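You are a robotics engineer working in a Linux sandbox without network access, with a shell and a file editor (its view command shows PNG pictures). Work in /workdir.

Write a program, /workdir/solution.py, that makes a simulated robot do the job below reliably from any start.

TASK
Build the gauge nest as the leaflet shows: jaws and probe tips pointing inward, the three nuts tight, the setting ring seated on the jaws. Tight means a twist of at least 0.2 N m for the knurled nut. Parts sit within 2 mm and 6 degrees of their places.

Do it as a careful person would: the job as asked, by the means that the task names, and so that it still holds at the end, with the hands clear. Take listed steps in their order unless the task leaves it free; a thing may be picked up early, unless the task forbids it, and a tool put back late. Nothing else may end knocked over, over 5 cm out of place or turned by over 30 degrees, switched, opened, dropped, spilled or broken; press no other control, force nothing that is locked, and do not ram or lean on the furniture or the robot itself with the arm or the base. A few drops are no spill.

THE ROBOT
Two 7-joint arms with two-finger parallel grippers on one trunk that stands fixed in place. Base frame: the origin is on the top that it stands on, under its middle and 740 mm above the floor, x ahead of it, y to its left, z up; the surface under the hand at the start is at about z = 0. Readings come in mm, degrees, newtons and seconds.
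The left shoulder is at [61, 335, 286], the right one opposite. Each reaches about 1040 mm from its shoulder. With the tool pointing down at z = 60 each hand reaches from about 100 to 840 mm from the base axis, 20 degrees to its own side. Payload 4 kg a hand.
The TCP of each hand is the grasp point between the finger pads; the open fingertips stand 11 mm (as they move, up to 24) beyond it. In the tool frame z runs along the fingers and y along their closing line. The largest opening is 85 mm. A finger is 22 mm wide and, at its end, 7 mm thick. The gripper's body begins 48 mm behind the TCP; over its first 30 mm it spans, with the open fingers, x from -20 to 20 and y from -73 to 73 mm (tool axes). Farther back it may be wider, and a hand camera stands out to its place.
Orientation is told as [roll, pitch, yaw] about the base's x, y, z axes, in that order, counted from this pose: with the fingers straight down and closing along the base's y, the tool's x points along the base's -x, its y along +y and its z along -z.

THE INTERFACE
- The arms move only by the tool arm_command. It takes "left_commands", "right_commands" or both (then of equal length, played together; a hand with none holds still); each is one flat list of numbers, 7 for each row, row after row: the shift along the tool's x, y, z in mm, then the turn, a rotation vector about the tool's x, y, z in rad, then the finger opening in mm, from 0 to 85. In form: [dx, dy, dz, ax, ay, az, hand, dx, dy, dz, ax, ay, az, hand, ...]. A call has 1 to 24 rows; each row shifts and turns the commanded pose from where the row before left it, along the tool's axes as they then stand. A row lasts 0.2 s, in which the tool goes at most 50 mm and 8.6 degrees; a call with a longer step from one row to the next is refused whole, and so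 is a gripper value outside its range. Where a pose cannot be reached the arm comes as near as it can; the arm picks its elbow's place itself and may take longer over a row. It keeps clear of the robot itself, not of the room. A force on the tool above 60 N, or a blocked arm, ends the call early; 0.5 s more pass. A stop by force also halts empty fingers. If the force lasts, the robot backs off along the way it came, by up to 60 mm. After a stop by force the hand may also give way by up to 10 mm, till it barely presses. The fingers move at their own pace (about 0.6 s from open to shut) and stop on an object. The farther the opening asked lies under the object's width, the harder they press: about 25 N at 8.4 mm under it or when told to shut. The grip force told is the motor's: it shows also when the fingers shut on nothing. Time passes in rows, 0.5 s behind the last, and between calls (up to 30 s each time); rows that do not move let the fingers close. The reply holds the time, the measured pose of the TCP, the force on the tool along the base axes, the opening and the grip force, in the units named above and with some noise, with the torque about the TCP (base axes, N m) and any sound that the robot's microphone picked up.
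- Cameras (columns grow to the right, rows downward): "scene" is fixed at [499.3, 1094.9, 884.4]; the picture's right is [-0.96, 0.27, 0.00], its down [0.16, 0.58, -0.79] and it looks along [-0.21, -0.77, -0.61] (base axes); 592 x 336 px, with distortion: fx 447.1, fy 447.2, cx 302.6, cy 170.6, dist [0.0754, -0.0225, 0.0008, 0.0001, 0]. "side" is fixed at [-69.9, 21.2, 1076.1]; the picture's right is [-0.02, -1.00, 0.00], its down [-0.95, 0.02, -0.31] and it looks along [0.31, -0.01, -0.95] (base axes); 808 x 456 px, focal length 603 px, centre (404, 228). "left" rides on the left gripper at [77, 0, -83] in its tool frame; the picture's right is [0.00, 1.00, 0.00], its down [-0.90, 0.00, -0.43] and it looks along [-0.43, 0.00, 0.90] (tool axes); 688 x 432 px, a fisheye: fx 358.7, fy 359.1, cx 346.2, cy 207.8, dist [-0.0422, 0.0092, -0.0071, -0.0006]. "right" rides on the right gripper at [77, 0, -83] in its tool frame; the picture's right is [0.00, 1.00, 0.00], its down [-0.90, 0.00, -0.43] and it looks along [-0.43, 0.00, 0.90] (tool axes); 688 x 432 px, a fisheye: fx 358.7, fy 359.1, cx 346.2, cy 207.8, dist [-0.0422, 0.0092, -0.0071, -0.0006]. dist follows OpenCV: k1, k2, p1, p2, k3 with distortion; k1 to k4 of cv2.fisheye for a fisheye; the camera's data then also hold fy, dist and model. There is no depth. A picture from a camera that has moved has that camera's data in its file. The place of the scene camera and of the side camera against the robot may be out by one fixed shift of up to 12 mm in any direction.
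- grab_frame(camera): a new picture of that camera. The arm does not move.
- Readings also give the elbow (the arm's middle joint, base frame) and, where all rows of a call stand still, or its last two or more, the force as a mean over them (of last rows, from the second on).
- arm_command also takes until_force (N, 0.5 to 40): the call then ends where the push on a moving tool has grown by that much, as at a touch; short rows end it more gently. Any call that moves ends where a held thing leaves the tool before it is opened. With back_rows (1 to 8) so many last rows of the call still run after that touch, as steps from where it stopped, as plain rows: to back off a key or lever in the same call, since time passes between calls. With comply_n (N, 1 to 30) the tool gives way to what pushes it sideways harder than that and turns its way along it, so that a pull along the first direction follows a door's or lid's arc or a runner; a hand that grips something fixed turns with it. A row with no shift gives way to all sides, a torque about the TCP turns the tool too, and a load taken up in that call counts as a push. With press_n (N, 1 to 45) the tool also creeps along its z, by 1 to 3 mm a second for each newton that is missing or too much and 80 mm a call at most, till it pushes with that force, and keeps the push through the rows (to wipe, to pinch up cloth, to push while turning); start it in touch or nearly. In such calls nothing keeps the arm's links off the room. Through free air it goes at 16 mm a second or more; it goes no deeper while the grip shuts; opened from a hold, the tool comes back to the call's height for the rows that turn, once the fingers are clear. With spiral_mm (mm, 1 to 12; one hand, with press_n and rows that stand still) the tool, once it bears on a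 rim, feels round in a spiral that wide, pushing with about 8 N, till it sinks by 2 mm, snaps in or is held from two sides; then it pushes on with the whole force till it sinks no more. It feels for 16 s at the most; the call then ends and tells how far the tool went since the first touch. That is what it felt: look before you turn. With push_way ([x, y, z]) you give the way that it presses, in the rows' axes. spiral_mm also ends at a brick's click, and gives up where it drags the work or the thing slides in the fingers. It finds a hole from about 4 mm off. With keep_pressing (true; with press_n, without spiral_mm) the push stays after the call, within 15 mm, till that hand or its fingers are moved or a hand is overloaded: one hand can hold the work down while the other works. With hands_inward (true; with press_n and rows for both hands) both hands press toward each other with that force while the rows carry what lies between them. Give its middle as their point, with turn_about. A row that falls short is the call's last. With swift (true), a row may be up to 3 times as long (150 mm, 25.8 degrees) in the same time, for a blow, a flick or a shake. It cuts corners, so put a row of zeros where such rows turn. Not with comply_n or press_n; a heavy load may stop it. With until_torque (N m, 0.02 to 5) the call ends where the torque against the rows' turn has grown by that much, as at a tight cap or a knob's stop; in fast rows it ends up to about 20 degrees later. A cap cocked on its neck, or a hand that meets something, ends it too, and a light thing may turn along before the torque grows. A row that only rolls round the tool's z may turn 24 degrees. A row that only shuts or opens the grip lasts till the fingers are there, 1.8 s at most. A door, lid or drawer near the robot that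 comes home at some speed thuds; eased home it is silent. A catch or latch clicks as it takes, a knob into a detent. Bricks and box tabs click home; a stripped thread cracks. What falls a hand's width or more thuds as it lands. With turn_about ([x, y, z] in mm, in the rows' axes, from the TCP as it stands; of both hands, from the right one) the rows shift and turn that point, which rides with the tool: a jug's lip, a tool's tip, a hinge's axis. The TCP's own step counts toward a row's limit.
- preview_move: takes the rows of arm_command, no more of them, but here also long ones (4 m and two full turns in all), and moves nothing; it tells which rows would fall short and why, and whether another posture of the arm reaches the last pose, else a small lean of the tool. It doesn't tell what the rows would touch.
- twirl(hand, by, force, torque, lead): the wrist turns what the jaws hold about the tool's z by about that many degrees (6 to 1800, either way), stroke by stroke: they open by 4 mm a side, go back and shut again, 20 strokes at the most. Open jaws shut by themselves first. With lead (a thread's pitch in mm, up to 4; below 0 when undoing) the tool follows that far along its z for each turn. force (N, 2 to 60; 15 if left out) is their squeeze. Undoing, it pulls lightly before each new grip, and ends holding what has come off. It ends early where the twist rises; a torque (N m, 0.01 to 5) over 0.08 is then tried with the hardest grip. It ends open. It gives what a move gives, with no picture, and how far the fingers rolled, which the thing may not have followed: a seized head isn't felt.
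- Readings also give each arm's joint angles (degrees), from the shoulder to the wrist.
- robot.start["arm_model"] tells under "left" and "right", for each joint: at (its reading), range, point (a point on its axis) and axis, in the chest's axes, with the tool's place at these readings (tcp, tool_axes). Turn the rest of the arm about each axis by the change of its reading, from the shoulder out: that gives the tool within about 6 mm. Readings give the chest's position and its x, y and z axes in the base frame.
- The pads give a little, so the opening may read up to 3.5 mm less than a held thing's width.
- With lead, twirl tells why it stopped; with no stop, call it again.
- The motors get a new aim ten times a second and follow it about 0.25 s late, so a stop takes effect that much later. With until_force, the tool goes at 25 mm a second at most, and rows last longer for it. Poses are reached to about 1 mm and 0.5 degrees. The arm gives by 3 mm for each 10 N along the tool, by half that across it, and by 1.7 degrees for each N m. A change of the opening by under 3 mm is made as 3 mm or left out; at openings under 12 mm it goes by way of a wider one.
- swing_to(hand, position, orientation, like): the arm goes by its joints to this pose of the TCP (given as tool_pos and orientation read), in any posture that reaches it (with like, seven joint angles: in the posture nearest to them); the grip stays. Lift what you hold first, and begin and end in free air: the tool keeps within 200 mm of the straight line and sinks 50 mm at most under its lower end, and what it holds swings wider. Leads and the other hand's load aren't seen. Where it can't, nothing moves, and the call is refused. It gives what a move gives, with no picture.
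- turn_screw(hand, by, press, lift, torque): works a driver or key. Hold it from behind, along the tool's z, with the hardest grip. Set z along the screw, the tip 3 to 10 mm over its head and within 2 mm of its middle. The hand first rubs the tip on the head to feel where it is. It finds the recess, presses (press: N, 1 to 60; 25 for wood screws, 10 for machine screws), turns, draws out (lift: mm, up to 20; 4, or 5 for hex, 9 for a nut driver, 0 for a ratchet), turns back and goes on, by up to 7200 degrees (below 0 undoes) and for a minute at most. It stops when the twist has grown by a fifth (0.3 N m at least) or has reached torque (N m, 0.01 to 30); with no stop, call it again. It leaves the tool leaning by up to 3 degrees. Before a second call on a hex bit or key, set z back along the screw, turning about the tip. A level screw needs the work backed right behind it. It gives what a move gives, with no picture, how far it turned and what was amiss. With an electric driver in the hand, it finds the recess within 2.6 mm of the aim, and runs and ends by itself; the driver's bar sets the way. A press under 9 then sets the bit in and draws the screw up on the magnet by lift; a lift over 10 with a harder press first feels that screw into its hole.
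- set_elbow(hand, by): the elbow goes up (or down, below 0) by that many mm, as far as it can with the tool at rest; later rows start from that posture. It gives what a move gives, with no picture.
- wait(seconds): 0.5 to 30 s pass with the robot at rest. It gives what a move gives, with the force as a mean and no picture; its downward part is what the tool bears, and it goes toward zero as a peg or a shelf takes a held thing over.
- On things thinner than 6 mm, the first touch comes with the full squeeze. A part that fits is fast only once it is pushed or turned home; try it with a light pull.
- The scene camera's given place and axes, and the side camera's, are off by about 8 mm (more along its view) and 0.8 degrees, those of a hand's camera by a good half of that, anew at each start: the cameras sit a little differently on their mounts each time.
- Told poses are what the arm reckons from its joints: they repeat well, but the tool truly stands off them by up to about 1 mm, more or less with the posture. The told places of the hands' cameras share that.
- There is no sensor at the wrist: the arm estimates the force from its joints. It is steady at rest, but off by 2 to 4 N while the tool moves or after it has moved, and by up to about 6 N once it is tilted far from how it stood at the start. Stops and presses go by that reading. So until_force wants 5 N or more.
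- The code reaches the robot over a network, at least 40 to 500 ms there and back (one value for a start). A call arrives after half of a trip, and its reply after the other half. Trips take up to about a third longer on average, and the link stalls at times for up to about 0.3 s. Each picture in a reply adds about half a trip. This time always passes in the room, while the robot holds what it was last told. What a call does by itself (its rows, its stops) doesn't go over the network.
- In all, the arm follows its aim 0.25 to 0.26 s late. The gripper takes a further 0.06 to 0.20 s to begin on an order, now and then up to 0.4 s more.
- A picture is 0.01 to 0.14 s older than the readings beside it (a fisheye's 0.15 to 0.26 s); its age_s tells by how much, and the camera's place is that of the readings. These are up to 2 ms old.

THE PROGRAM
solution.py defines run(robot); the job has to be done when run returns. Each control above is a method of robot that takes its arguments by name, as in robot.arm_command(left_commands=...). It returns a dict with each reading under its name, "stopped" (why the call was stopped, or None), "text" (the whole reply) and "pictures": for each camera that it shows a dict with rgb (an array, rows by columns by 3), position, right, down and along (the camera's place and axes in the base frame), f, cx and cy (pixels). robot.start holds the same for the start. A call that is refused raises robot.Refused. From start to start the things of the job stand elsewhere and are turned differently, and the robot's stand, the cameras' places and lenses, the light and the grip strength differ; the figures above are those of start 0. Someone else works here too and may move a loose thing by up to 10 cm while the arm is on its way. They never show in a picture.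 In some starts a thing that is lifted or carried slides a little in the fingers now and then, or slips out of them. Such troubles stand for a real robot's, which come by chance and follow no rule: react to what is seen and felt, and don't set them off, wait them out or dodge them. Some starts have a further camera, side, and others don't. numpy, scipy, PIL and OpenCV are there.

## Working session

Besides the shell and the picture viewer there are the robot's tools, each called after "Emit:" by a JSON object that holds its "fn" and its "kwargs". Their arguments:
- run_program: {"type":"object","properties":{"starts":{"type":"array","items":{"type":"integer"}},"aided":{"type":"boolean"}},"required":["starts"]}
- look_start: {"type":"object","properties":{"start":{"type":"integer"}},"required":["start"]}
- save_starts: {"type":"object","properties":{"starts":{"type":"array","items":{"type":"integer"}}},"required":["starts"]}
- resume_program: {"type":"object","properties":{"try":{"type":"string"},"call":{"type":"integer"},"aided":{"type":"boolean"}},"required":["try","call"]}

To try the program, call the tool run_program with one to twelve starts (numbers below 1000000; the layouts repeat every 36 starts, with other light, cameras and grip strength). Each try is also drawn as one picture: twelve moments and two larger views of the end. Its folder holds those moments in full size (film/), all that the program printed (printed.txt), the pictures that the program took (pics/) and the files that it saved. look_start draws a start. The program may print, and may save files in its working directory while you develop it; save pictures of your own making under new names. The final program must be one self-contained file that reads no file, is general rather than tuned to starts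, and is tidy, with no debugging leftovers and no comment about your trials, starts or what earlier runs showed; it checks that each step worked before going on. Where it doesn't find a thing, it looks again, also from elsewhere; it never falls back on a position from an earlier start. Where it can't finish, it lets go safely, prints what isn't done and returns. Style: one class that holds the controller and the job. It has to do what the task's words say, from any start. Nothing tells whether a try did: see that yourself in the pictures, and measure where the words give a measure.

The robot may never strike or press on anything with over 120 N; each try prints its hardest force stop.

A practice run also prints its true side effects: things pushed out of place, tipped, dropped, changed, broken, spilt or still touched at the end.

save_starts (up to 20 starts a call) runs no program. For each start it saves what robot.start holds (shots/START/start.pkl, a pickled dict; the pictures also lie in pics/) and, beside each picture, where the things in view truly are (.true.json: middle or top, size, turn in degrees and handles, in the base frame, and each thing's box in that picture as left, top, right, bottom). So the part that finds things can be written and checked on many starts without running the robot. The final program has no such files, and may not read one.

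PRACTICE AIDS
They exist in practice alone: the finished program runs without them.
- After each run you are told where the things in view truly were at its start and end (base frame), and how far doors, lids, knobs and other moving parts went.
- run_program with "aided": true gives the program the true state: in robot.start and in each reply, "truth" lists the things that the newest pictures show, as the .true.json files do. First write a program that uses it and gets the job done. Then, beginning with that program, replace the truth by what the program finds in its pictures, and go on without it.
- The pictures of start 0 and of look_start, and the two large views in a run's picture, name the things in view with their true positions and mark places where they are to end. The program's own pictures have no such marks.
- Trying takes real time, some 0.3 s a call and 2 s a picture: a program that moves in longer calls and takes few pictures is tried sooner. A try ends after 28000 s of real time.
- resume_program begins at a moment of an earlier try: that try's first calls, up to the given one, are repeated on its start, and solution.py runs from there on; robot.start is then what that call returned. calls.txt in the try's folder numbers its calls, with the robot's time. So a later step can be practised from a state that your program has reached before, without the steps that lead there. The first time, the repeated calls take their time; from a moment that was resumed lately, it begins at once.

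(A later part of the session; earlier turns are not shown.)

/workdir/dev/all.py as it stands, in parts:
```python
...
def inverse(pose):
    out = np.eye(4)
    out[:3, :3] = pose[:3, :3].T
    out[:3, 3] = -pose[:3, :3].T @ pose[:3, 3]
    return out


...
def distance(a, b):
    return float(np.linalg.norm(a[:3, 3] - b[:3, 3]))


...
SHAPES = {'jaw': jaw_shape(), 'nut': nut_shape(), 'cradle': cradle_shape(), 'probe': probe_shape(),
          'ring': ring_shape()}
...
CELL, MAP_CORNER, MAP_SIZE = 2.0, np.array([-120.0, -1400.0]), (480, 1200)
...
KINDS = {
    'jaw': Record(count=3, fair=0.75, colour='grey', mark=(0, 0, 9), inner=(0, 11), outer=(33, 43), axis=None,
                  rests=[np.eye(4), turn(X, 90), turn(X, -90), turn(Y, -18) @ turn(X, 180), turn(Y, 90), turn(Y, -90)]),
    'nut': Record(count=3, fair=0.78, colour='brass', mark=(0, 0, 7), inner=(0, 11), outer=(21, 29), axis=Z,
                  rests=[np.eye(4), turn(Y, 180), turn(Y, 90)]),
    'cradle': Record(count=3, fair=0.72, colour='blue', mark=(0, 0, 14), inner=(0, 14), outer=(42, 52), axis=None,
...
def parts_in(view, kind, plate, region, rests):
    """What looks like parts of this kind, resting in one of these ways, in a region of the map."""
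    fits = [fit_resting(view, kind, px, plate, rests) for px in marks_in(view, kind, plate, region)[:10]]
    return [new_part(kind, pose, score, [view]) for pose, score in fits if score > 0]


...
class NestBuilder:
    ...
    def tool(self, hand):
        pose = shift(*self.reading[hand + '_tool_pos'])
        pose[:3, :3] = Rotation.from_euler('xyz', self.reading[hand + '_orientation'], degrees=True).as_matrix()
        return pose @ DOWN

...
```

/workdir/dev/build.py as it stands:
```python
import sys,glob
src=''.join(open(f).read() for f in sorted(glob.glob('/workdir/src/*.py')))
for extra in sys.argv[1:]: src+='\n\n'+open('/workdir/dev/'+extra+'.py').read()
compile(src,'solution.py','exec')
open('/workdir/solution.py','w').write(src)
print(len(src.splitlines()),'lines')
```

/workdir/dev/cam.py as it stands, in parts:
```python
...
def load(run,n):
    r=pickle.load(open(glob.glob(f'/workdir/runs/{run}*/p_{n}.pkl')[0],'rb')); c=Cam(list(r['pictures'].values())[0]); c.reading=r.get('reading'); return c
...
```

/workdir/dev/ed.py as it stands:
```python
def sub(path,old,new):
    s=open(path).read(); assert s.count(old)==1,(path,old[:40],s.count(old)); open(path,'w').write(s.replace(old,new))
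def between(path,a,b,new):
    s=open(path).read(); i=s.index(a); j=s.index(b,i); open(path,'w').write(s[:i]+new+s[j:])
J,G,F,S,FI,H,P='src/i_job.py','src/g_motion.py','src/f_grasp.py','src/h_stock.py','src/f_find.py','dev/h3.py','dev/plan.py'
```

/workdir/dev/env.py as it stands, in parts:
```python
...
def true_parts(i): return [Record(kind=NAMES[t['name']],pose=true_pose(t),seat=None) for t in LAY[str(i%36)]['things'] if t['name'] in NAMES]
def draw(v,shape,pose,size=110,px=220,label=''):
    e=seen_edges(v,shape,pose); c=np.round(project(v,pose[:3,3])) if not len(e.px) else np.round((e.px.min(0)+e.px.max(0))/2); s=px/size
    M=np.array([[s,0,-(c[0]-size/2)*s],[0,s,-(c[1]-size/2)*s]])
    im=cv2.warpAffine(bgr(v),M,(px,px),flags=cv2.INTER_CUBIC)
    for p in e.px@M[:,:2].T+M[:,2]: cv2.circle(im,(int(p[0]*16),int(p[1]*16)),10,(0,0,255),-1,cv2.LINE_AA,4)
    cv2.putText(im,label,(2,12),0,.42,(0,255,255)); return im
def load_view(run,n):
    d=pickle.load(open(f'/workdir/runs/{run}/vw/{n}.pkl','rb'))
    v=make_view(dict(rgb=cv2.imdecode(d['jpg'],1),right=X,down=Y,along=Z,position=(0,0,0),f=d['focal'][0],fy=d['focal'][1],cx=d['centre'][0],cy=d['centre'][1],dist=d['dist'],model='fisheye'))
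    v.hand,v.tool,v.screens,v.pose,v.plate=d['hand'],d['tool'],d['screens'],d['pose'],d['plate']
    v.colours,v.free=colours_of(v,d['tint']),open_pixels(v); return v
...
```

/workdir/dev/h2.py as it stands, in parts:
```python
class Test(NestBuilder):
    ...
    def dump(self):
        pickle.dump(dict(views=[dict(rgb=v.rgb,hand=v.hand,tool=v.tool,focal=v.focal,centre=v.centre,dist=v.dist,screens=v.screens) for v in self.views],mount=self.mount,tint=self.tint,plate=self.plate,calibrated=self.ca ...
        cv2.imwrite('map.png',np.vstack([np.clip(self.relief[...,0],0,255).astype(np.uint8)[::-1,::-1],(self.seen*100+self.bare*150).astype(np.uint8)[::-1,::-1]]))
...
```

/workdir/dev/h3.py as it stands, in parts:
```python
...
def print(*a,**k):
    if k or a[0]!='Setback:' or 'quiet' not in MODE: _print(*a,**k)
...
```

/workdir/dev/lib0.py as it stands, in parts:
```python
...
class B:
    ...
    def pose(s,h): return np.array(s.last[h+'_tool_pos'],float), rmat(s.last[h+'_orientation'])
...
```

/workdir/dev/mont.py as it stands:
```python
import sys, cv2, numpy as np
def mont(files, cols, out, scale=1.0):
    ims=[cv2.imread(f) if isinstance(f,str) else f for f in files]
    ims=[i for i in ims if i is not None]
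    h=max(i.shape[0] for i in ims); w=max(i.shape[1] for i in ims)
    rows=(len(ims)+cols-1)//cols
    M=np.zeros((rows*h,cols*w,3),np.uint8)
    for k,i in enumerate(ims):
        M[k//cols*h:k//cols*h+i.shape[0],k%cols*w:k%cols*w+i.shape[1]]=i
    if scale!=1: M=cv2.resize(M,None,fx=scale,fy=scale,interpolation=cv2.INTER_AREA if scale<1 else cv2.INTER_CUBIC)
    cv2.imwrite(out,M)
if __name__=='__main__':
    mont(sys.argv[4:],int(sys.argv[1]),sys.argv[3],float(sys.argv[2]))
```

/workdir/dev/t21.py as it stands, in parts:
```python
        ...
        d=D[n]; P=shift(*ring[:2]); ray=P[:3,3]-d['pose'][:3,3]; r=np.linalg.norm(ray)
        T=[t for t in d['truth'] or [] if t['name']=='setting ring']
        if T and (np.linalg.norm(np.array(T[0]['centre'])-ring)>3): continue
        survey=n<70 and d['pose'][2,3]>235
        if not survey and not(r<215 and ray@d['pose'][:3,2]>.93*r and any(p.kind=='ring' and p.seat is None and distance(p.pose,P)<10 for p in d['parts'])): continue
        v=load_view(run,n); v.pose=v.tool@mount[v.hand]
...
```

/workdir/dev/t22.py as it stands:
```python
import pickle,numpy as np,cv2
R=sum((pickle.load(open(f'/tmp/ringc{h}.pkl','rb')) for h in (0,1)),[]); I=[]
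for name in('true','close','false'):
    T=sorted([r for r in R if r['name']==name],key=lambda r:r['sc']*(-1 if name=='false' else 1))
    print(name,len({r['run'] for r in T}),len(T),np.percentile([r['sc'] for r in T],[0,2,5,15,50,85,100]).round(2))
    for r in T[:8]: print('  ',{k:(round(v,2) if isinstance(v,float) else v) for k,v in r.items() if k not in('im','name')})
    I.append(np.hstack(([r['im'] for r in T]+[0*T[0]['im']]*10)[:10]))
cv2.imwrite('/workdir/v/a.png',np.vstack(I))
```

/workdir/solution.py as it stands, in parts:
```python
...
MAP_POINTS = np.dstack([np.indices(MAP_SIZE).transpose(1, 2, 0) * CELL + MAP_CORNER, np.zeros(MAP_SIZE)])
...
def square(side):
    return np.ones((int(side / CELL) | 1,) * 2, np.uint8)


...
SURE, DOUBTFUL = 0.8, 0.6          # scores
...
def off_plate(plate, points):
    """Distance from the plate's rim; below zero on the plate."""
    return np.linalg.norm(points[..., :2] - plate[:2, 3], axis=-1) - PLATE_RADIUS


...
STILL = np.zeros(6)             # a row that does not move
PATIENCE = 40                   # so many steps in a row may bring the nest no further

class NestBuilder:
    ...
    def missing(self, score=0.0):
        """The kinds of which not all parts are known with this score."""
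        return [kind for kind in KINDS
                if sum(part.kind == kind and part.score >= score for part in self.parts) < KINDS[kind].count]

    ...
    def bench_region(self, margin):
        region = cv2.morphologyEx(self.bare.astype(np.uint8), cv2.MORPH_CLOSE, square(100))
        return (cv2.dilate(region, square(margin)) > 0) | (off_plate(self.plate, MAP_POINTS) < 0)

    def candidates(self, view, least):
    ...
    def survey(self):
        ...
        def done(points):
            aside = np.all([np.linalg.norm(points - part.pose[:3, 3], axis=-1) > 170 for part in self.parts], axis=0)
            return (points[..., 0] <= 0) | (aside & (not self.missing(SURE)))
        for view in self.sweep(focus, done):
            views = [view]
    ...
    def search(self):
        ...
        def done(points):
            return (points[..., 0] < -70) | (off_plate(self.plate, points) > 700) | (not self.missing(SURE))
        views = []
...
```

```bash
cd /workdir && sed -i "s/d\['truth'\] or \[\]/d.get('truth') or []/; s/for p in d\['parts'\])): continue/for p in d.get('parts',[new_part('ring',P)]))): continue/" dev/t21.py; (OMP_NUM_THREADS=1 timeout 570 python3 dev/t21.py 0 & OMP_NUM_THREADS=1 timeout 570 python3 dev/t21.py 1; wait); python3 dev/t22.py
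```

```text
true 63 134 [0.79 0.81 0.84 0.98 1.21 1.34 1.42]
   {'run': '030_start66', 'n': 65, 'sc': 0.79, 'sup': 0.68, 'bore': 1.0, 'o': 0.77}
   {'run': '030_start62', 'n': 64, 'sc': 0.81, 'sup': 0.73, 'bore': 1.0, 'o': 0.73}
   {'run': '030_start65', 'n': 55, 'sc': 0.81, 'sup': 0.55, 'bore': 0.95, 'o': 0.96}
   {'run': '022_start40', 'n': 22, 'sc': 0.81, 'sup': 0.73, 'bore': 1.0, 'o': 0.78}
   {'run': '030_start65', 'n': 62, 'sc': 0.83, 'sup': 0.55, 'bore': 0.97, 'o': 0.98}
   {'run': '030_start62', 'n': 51, 'sc': 0.84, 'sup': 0.71, 'bore': 1.0, 'o': 0.76}
   {'run': '042_start101', 'n': 48, 'sc': 0.84, 'sup': 0.57, 'bore': 0.98, 'o': 0.95}
   {'run': '032_start85', 'n': 9, 'sc': 0.84, 'sup': 0.54, 'bore': 0.94, 'o': 1.0}
close 42 47 [0.   0.   0.87 0.97 1.08 1.18 1.35]
   {'run': '029_start61', 'n': 598, 'sc': 0.0, 'sup': 0.05, 'bore': 0.05, 'o': 0.18}
   {'run': '032_start84', 'n': 835, 'sc': 0.0, 'sup': 0.2, 'bore': 0.28, 'o': 1.0}
   {'run': '043_start108', 'n': 785, 'sc': 0.85, 'sup': 0.56, 'bore': 0.84, 'o': 1.0}
   {'run': '032_start85', 'n': 681, 'sc': 0.92, 'sup': 0.6, 'bore': 0.96, 'o': 1.0}
   {'run': '022_start11', 'n': 670, 'sc': 0.94, 'sup': 0.61, 'bore': 0.95, 'o': 1.0}
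   {'run': '032_start78', 'n': 640, 'sc': 0.95, 'sup': 0.64, 'bore': 0.99, 'o': 0.97}
   {'run': '022_start13', 'n': 711, 'sc': 0.97, 'sup': 0.64, 'bore': 0.98, 'o': 1.0}
   {'run': '032_start82', 'n': 646, 'sc': 0.97, 'sup': 0.63, 'bore': 0.94, 'o': 1.0}
false 6 6 [0.36 0.36 0.36 0.37 0.42 0.54 0.55]
   {'run': '046_start133', 'n': 7, 'sc': 0.55, 'at': array([-74., 698.])}
   {'run': '045_start133', 'n': 7, 'sc': 0.54, 'at': array([-73., 697.])}
   {'run': '023_start50', 'n': 40, 'sc': 0.46, 'at': array([ 55., 312.])}
   {'run': '031_start73', 'n': 52, 'sc': 0.39, 'at': array([ 56., 304.])}
   {'run': '046_start105', 'n': 7, 'sc': 0.38, 'at': array([ 55., 312.])}
   {'run': '042_start105', 'n': 7, 'sc': 0.36, 'at': array([ 55., 311.])}
```

View /workdir/v/a.png

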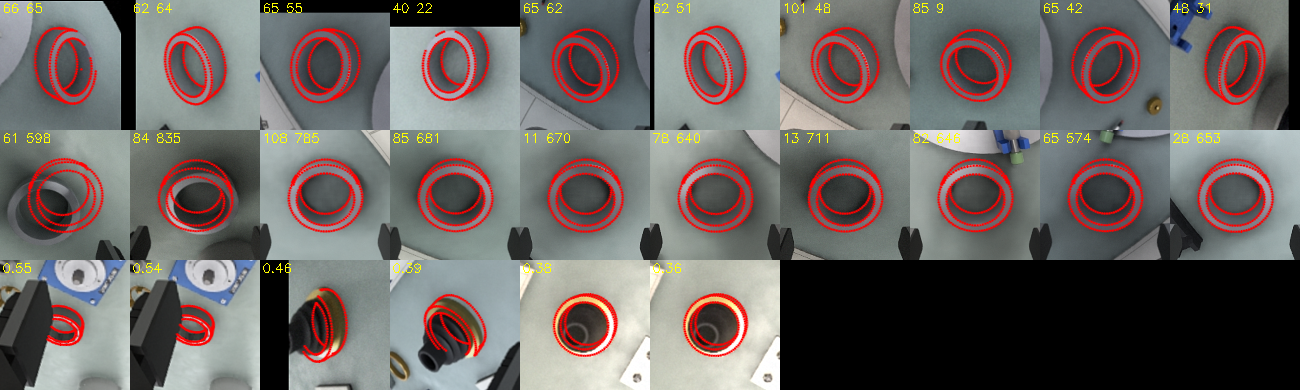

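```bash
cd /workdir && cat > dev/t23.py <<'E'
exec(open('/workdir/dev/env.py').read())
rows=[]
runs=[r for r in sorted(os.listdir('/workdir/runs')) if r[:3] in('022','023','028','029','030','031','032','042','043','045','046','048') and os.path.isdir(f'/workdir/runs/{r}/vw')]
half=int(sys.argv[1]); t0=time.time()
for run in runs[::-1][half::2]:
    if time.time()-t0>1000: break
    i=int(run.split('start')[1]); TP=true_parts(i)
    ns=sorted(int(f[:-4]) for f in os.listdir(f'/workdir/runs/{run}/vw')); D={}
    for n in ns:
        d=pickle.load(open(f'/workdir/runs/{run}/vw/{n}.pkl','rb')); d.pop('jpg'); D[n]=d
    mount={d['hand']:inverse(d['tool'])@d['pose'] for d in D.values()}; plate=D[ns[-1]]['plate']
    for n in ns:
        d=D[n]
        if d['pose'][2,3]<235 or n>70: break
        v=load_view(run,n); v.pose=v.tool@mount[v.hand]
        for k in ('jaw','nut','cradle','probe'):
            F=parts_in(v,k,plate,np.ones(MAP_SIZE,bool),KINDS[k].rests[:1])
            for p in F:
                true=any(t.kind==k and distance(t.pose,p.pose)<15 for t in TP)
                if true or p.score>.5: rows.append(dict(run=run,n=n,k=k,true=true,sc=p.score,at=(p.pose[:2,3]-plate[:2,3]).round(),im=None if true else draw(v,SHAPES[k],p.pose,size=100,px=130,label=f'{k} {p.score:.2f}')))
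pickle.dump(rows,open(f'/tmp/all{half}.pkl','wb'))
E
(OMP_NUM_THREADS=1 timeout 1100 python3 dev/t23.py 0 & OMP_NUM_THREADS=1 timeout 1100 python3 dev/t23.py 1; wait); python3 - <<'E'
import pickle,numpy as np,cv2
R=sum((pickle.load(open(f'/tmp/all{h}.pkl','rb')) for h in (0,1)),[]); I=[]
print(len({r['run'] for r in R}))
for k in('jaw','nut','cradle','probe'):
    T=[r['sc'] for r in R if r['k']==k and r['true']]; F=sorted([r for r in R if r['k']==k and not r['true']],key=lambda r:-r['sc'])
    print(k,len(T),np.percentile(T,[0,2,5,15,50,85,100]).round(2),len(F),[(r['run'][9:],round(r['sc'],2),tuple(r['at'].astype(int).tolist())) for r in F[:10]])
    I.append(np.hstack(([r['im'] for r in F]+[np.zeros((130,130,3),np.uint8)]*10)[:10]))
cv2.imwrite('/workdir/v/a.png',np.vstack(I))
E
```

```text
66
jaw 772 [0.01 0.11 0.23 0.61 1.12 1.21 1.31] 390 [('76', 0.94, (-255, 996)), ('84', 0.92, (123, -16)), ('76', 0.87, (-165, 996)), ('76', 0.87, (-269, 1198)), ('112', 0.83, (-41, 148)), ('57', 0.82, (66, -88)), ('81', 0.79, (10, -399)), ('53', 0.78, (-116, 321)), ('73', 0.77, (-101, -398)), ('11', 0.76, (-103, 703))]
nut 466 [0.06 0.68 0.84 1.04 1.18 1.24 1.28] 22 [('52', 1.2, (91, -357)), ('52', 1.19, (92, -357)), ('53', 1.13, (-11, -247)), ('30', 1.11, (30, -114)), ('53', 0.97, (-11, -246)), ('53', 0.96, (-12, -247)), ('51', 0.95, (-8, 1186)), ('112', 0.89, (-11, 1188)), ('112', 0.87, (-62, 1187)), ('52', 0.83, (91, -357))]
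cradle 562 [0.   0.06 0.21 0.62 1.14 1.25 1.36] 23 [('52', 1.3, (-85, -168)), ('52', 1.28, (-85, -167)), ('52', 1.26, (-86, -168)), ('52', 1.23, (-86, -168)), ('68', 0.6, (-90, 509)), ('44', 0.59, (-89, 508)), ('112', 0.58, (-33, 610)), ('105', 0.57, (-8, 577)), ('54', 0.56, (-9, 570)), ('54', 0.56, (-19, 508))]
probe 498 [0.13 0.41 0.67 0.96 1.23 1.5  2.04] 1 [('83', 0.99, (-162, -109))]
```

View /workdir/v/a.png

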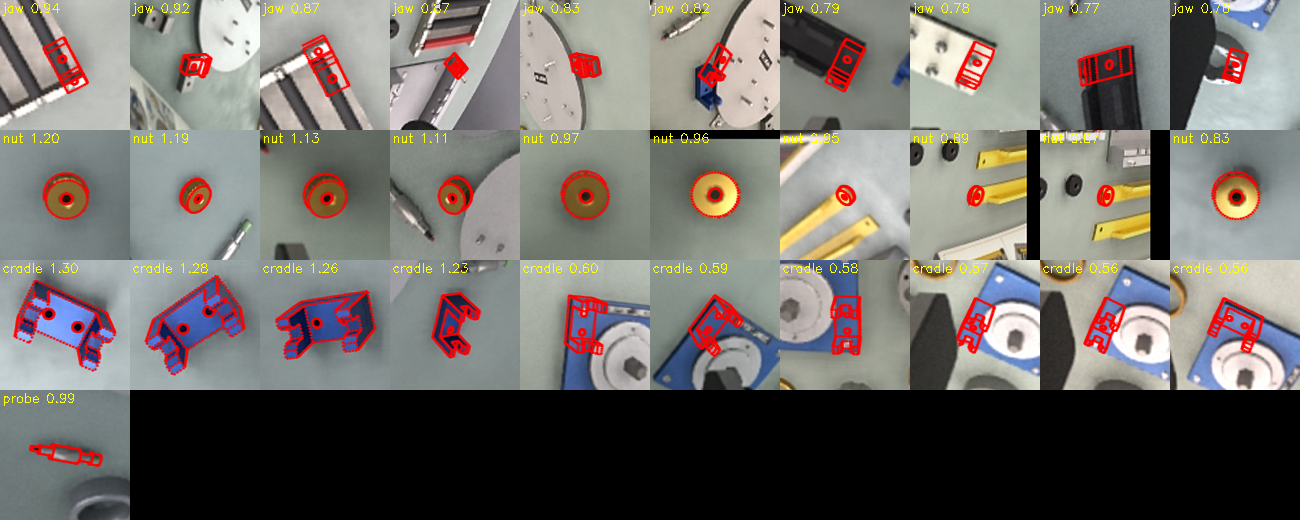

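```bash
cd /workdir && python3 - <<'E'
exec(open('dev/ed.py').read())
sub(S,"""        return (cv2.dilate(region, square(margin)) > 0) | (off_plate(self.plate, MAP_POINTS) < 0)
""","""        off = off_plate(self.plate, MAP_POINTS)
        return ((cv2.dilate(region, square(margin)) > 0) & (off < WORKPLACE)) | (off < 0)
""")
sub(S,"(off_plate(self.plate, points) > 700)","(off_plate(self.plate, points) > WORKPLACE)")
sub(S,"""            return (points[..., 0] <= 0) | (aside & (not self.missing(SURE)))
""","""            far = bool(self.calibrated) and off_plate(self.plate, points) > WORKPLACE
            return (points[..., 0] <= 0) | far | (aside & (not self.missing(SURE)))
""")
sub(G,"PATIENCE = 40 ","WORKPLACE = 700                 # parts are looked for up to this far from the plate\nPATIENCE = 40 ")
E
python3 dev/build.py; awk 'length > 120' solution.py; diff final_047.py solution.py; python3 dev/build.py base h3
```

```text
2131 lines
237a238,243
> def bore_shape():
>     shape = new_shape()
>     add_circle(shape, (0, 0, 26), Z, 30.6)
>     return shape
> 
> 
250c256
< PLATE_RIM, PLATE, NUT_BOSS = rim_shape(), plate_shape(), boss_shape()
---
> PLATE_RIM, PLATE, NUT_BOSS, RING_BORE = rim_shape(), plate_shape(), boss_shape(), bore_shape()
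743c749
<     'ring': Record(count=1, fair=0.55, colour='grey', mark=(0, 0, 13), inner=(31, 41), outer=(54, 64), axis=Z,
---
>     'ring': Record(count=1, fair=0.65, colour='grey', mark=(0, 0, 13), inner=(31, 41), outer=(54, 64), axis=Z,
882c888
<     if kind == 'probe':        # bright steel, but for its tail
---
>     if kind == 'probe':                  # bright steel, but for its tail
884c890
<     if kind == 'jaw':          # its upright faces mirror the bench, darkly
---
>     if kind in ('jaw', 'ring'):          # their upright faces mirror the bench, darkly
887c893,894
<     filled = ramp(np.maximum(colour, view.clipped)[inside].mean(), 0.4, 0.85)
---
>     glare = view.clipped & ((view.colours['brass'] < 0.2) | (kind != 'ring'))
>     filled = ramp(np.maximum(colour, glare)[inside].mean(), 0.4, 0.85)
920c927,929
<     if kind not in ('nut', 'probe'):
---
>     if kind == 'ring':                               # only its plain bore tells it from other rings of its size
>         support *= ramp(max(edge_support(view, RING_BORE, placed(x)) for view in views), 0.5, 0.8)
>     if kind in ('jaw', 'cradle'):
1145a1155
> WORKPLACE = 700                 # parts are looked for up to this far from the plate
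1168c1178,1179
<         self.redraw_map()
---
>         self.seen, self.bare = np.zeros(MAP_SIZE, bool), np.zeros(MAP_SIZE, bool)
>         self.chart(self.views)
1388c1399,1400
<                 self.chart([view])
---
>                 if self.hand in self.calibrated or not self.calibrated:
>                     self.chart([view])
1392,1397c1404,1415
<     def examine(self, point, reach, unlike):
<         """Goes to look at a point with the hand in use, or else with the other one; None if neither can go."""
<         if view := self.inspect(point, reach, unlike):
<             return view
<         self.use(OTHER[self.hand])
<         return self.inspect(point, reach, unlike)
---
>     def look_closely(self, point, unlike):
>         return self.inspect(point, 260, unlike) or self.inspect(point, 260, unlike, lean=35)
> 
>     def examine(self, point, unlike):
>         """Looks closely at a point with either hand, or gives None; a look from afar may show a clear way there."""
>         for hand in (self.hand, OTHER[self.hand]):
>             self.use(hand)
>             if view := self.look_closely(point, unlike):
>                 return view
>             if self.inspect(point, 430, lean=20) and (view := self.look_closely(point, unlike)):
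>                 return view
>         return None
1430c1448,1450
<             self.mount[hand], self.plate = mount, self.plate if self.calibrated else plate
---
>             if not self.calibrated:
>                 self.plate, self.seen[:], self.bare[:] = plate, False, False
>             self.mount[hand] = mount
1433c1453
<             self.redraw_map()
---
>             self.chart(self.views)
1449a1470
>         """Adds what the views show to the map, with the cameras as they are known now."""
1450a1472
>             view.pose = view.tool @ self.mount[view.hand]
1456,1462d1477
<     def redraw_map(self):
<         """Draws the map anew from the kept views, with the cameras as they are known now."""
<         self.seen, self.bare = np.zeros(MAP_SIZE, bool), np.zeros(MAP_SIZE, bool)
<         for view in self.views:
<             view.pose = view.tool @ self.mount[view.hand]
<         self.chart(self.views)
< 
1527c1542,1543
<         return (cv2.dilate(region, square(margin)) > 0) | (off_plate(self.plate, MAP_POINTS) < 0)
---
>         off = off_plate(self.plate, MAP_POINTS)
>         return ((cv2.dilate(region, square(margin)) > 0) & (off < WORKPLACE)) | (off < 0)
1540c1556
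<             if find.kind in self.missing(SURE) and (closer := self.inspect(foot_of(find.pose), 260, find.views)):
---
>             if find.kind in self.missing(SURE) and (closer := self.look_closely(foot_of(find.pose), find.views)):
1594c1610,1611
<             return (points[..., 0] <= 0) | (aside & (not self.missing(SURE)))
---
>             far = bool(self.calibrated) and off_plate(self.plate, points) > WORKPLACE
>             return (points[..., 0] <= 0) | far | (aside & (not self.missing(SURE)))
1615c1632
<             return (points[..., 0] < -70) | (off_plate(self.plate, points) > 700) | (not self.missing(SURE))
---
>             return (points[..., 0] < -70) | (off_plate(self.plate, points) > WORKPLACE) | (not self.missing(SURE))
2048c2065
<             if view := self.examine(foot_of(part.pose), 260, part.views):
---
>             if view := self.examine(foot_of(part.pose), part.views):
2289 lines
```

Emit:
{"fn": "run_program", "kwargs": {"starts": [112,133], "aided": true}}

```text
start 112: the program ran to its end; ended at 1416 s after 675 calls; force stops 0; side effects: none; picture: runs/049_start112/film.png
truly, at the start (base frame, mm): stepped jaw middle [302.0, -350.0, 12.0], turned -93.0 degrees; probe cradle middle [442.0, -777.0, 18.0], turned -134.0 degrees; gauge probe middle [343.0, -699.0, 7.0], turned 177.0 degrees; stepped jaw middle [427.0, -303.0, 12.0], turned -84.0 degrees; probe cradle middle [88.0, -882.0, 18.0], turned -123.0 degrees; gauge probe middle [169.0, -838.0, 7.0], turned 63.0 degrees; stepped jaw middle [206.0, -395.0, 12.0], turned 66.0 degrees; probe cradle middle [361.0, -791.0, 18.0], turned 5.0 degrees; gauge probe middle [340.0, -1093.0, 7.0], turned -7.0 degrees; setting ring middle [133.0, -629.0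, 13.0], turned -116.0 degrees; knurled nut middle [388.0, -1006.0, 7.0], turned 36.0 degrees; knurled nut middle [462.0, -631.0, 7.0], turned -24.0 degrees; knurled nut middle [222.0, -735.0, 7.0], turned -35.0 degrees; rubber boot middle [393.0, -172.0, 35.0], turned 180.0 degrees; cage ring middle [403.0, 37.0, 6.0], turned 180.0 degrees; leaflet middle [587.0, 0.0, 133.0], turned -90.0 degrees
truly, at the end (base frame, mm): stepped jaw middle [311.0, -443.0, 24.0], turned 120.0 degrees; probe cradle middle [260.0, -488.0, 30.0], turned -180.0 degrees; gauge probe middle [377.0, -557.0, 39.0], turned -60.0 degrees; stepped jaw middle [312.0, -533.0, 24.0], turned -120.0 degrees; probe cradle middle [377.0, -556.0, 30.0], turned -60.0 degrees; gauge probe middle [377.0, -419.0, 39.0], turned 60.0 degrees; stepped jaw middle [390.0, -488.0, 24.0], turned 0.0 degrees; probe cradle middle [377.0, -421.0, 30.0], turned 60.0 degrees; gauge probe middle [258.0, -488.0, 39.0], turned -179.0 degrees; setting ring middle [338.0, -489.0, 39.0], turned -71.0 degrees; knurled nut middle [306.0, -544.0, 33.0], turned 3.0 degrees; knurled nut middle [306.0, -433.0, 33.0], turned -51.0 degrees; knurled nut middle [402.0, -488.0, 33.0], turned -20.0 degrees; dust plug middle [313.0, 295.0, 15.0], turned 180.0 degrees; ball cage middle [368.0, 210.0, 9.0], turned -98.0 degrees; outer race middle [263.0, 210.0, 13.0], turned -78.0 degrees
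The gauge nest is built.

start 133: the program ran to its end; ended at 2890 s after 2114 calls; force stops 0; side effects: none; picture: runs/049_start133/film.png
truly, at the start (base frame, mm): stepped jaw middle [296.0, -377.0, 12.0], turned 153.0 degrees; probe cradle middle [157.0, -1091.0, 18.0], turned 74.0 degrees; gauge probe middle [306.0, -1105.0, 7.0], turned -130.0 degrees; stepped jaw middle [554.0, -406.0, 12.0], turned 154.0 degrees; probe cradle middle [157.0, -793.0, 18.0], turned 21.0 degrees; gauge probe middle [236.0, -803.0, 7.0], turned 37.0 degrees; stepped jaw middle [221.0, -696.0, 12.0], turned 66.0 degrees; probe cradle middle [392.0, -814.0, 18.0], turned -169.0 degrees; gauge probe middle [439.0, -1006.0, 7.0], turned -18.0 degrees; setting ring middle [65.0, -653.0, 13.0], turned 43.0 degrees; knurled nut middle [427.0, -884.0, 7.0], turned 0.0 degrees; knurled nut middle [329.0, -789.0, 7.0], turned -26.0 degrees; knurled nut middle [311.0, -708.0, 7.0], turned 160.0 degrees; leaflet middle [537.0, -50.0, 133.0], turned -90.0 degrees; cage ring middle [353.0, -13.0, 6.0], turned 180.0 degrees; inner race middle [350.0, 75.0, 17.0], turned -70.0 degrees
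truly, at the end (base frame, mm): stepped jaw middle [262.0, -493.0, 24.0], turned 120.0 degrees; probe cradle middle [210.0, -538.0, 30.0], turned 0.0 degrees; gauge probe middle [208.0, -539.0, 39.0], turned -180.0 degrees; stepped jaw middle [261.0, -584.0, 24.0], turned -121.0 degrees; probe cradle middle [327.0, -471.0, 30.0], turned 60.0 degrees; gauge probe middle [328.0, -469.0, 39.0], turned 60.0 degrees; stepped jaw middle [340.0, -538.0, 24.0], turned 0.0 degrees; probe cradle middle [327.0, -606.0, 30.0], turned -60.0 degrees; gauge probe middle [328.0, -607.0, 39.0], turned -60.0 degrees; setting ring middle [288.0, -538.0, 39.0], turned 73.0 degrees; knurled nut middle [256.0, -483.0, 33.0], turned 43.0 degrees; knurled nut middle [352.0, -538.0, 33.0], turned 94.0 degrees; knurled nut middle [256.0, -594.0, 33.0], turned 149.0 degrees; probe rest middle [243.0, -932.0, 11.0], turned -90.0 degrees; ball cage middle [318.0, 160.0, 9.0], turned -98.0 degrees
The gauge nest is built.
```

```bash
cd /workdir; ps aux --sort=-%cpu | head -4 | cut -c1-150; grep -h "calibrate\|STOCK\|END\|MOVE\|SETBACK" runs/049_start112/log.txt runs/049_start133/log.txt | cut -c1-260; python3 dev/build.py && cp solution.py final_050.py && grep -c "truth\|pickle\|open(" solution.py
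```

```text
USER       PID %CPU %MEM    VSZ   RSS TTY      STAT START   TIME COMMAND
root         1  0.5  0.3  67520 14708 ?        S<Ll Dec24   6:17 /process_api --firecracker-init --addr 0.0.0.0:2024 --max-ws-buffer-size 32768 --bloc
root     11854  0.3  0.0      0     0 ?        I    13:15   0:50 [kdamond.0]
[19 52s] calibrate right True [ 7.2  0.8 -2.8  0.4 -0.1  0.2] [ 338.25 -489.      0.  ] -0.28
[25 77s] STOCK c(442,-779)1.15 c(361,-792)1.23 c(88,-881)1.19 j(206,-396)1.26 j(428,-305)1.18 j(304,-350)1.16 n(221,-736)1.23 n(463,-634)1.26 n(388,-1008)1.24 p(166,-839)1.69 p(345,-700)1.49 p(337,-1094)1.36 r(133,-629)1.38 (array([  -54., -1150.]), array([750
[62 142s] PICK right jaw [ 206. -396.    0.] tilt 16 w 49 cost 63 MOVE
[371 814s] PICK right nut [  388. -1008.     0.] tilt 8 w 26 cost 50 MOVE
[615 1299s] PICK right probe [  337. -1094.     7.] tilt 45 w 69 cost 95 MOVE
[675 1416s] END [] cpu 39.827710911
[19 37s] calibrate right True [-4.5 -0.3 -1.5  0.5  0.   0.1] [ 287.19 -538.01    0.  ] -0.03
[25 60s] STOCK c(392,-813)1.17 c(157,-792)1.34 c(157,-1090)1.22 j(296,-377)1.19 j(220,-697)1.23 j(555,-406)1.23 n(329,-789)1.26 n(310,-709)1.21 n(427,-883)1.28 p(305,-1103)1.43 p(436,-1006)1.35 p(234,-804)1.41 r(64,-653)1.31 (array([ -102., -1196.]), array([69
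[34 78s] SETBACK a jaw slipped out of the fingers
[76 154s] PICK left jaw [ 555. -406.    0.] tilt 63 w 22 cost 134 MOVE
[87 187s] calibrate left True [-0.1  1.8 -6.3 -0.3  0.3  0.6] [ 287.19 -538.01    0.  ] -0.03
[117 263s] SETBACK a jaw slipped out of the fingers
[132 336s] PICK right jaw [ 175. -930.   11.] tilt 0 w 49 cost 347 MOVE
[136 343s] SETBACK a jaw is no longer where it was seen
[176 528s] PICK right jaw [ 310. -501.   23.] tilt 0 w 49 cost 340 MOVE
[189 552s] PICK right jaw [ 220. -700.   11.] tilt 27 w 49 cost 100 MOVE
[1951 2626s] PICK right cradle [  157. -1090.     0.] tilt 16 w 24 cost 64 MOVE
[1960 2642s] SETBACK a cradle slipped out of the fingers
[1972 2667s] PICK right cradle [  158. -1084.     0.] tilt 16 w 24 cost 54 MOVE
[2023 2742s] PICK right probe [  436. -1006.     7.] tilt 16 w 69 cost 78 MOVE
[2055 2791s] PICK right probe [  305. -1103.     7.] tilt 27 w 69 cost 83 MOVE
[2114 2890s] END [] cpu 246.748629501
2131 lines
0
```

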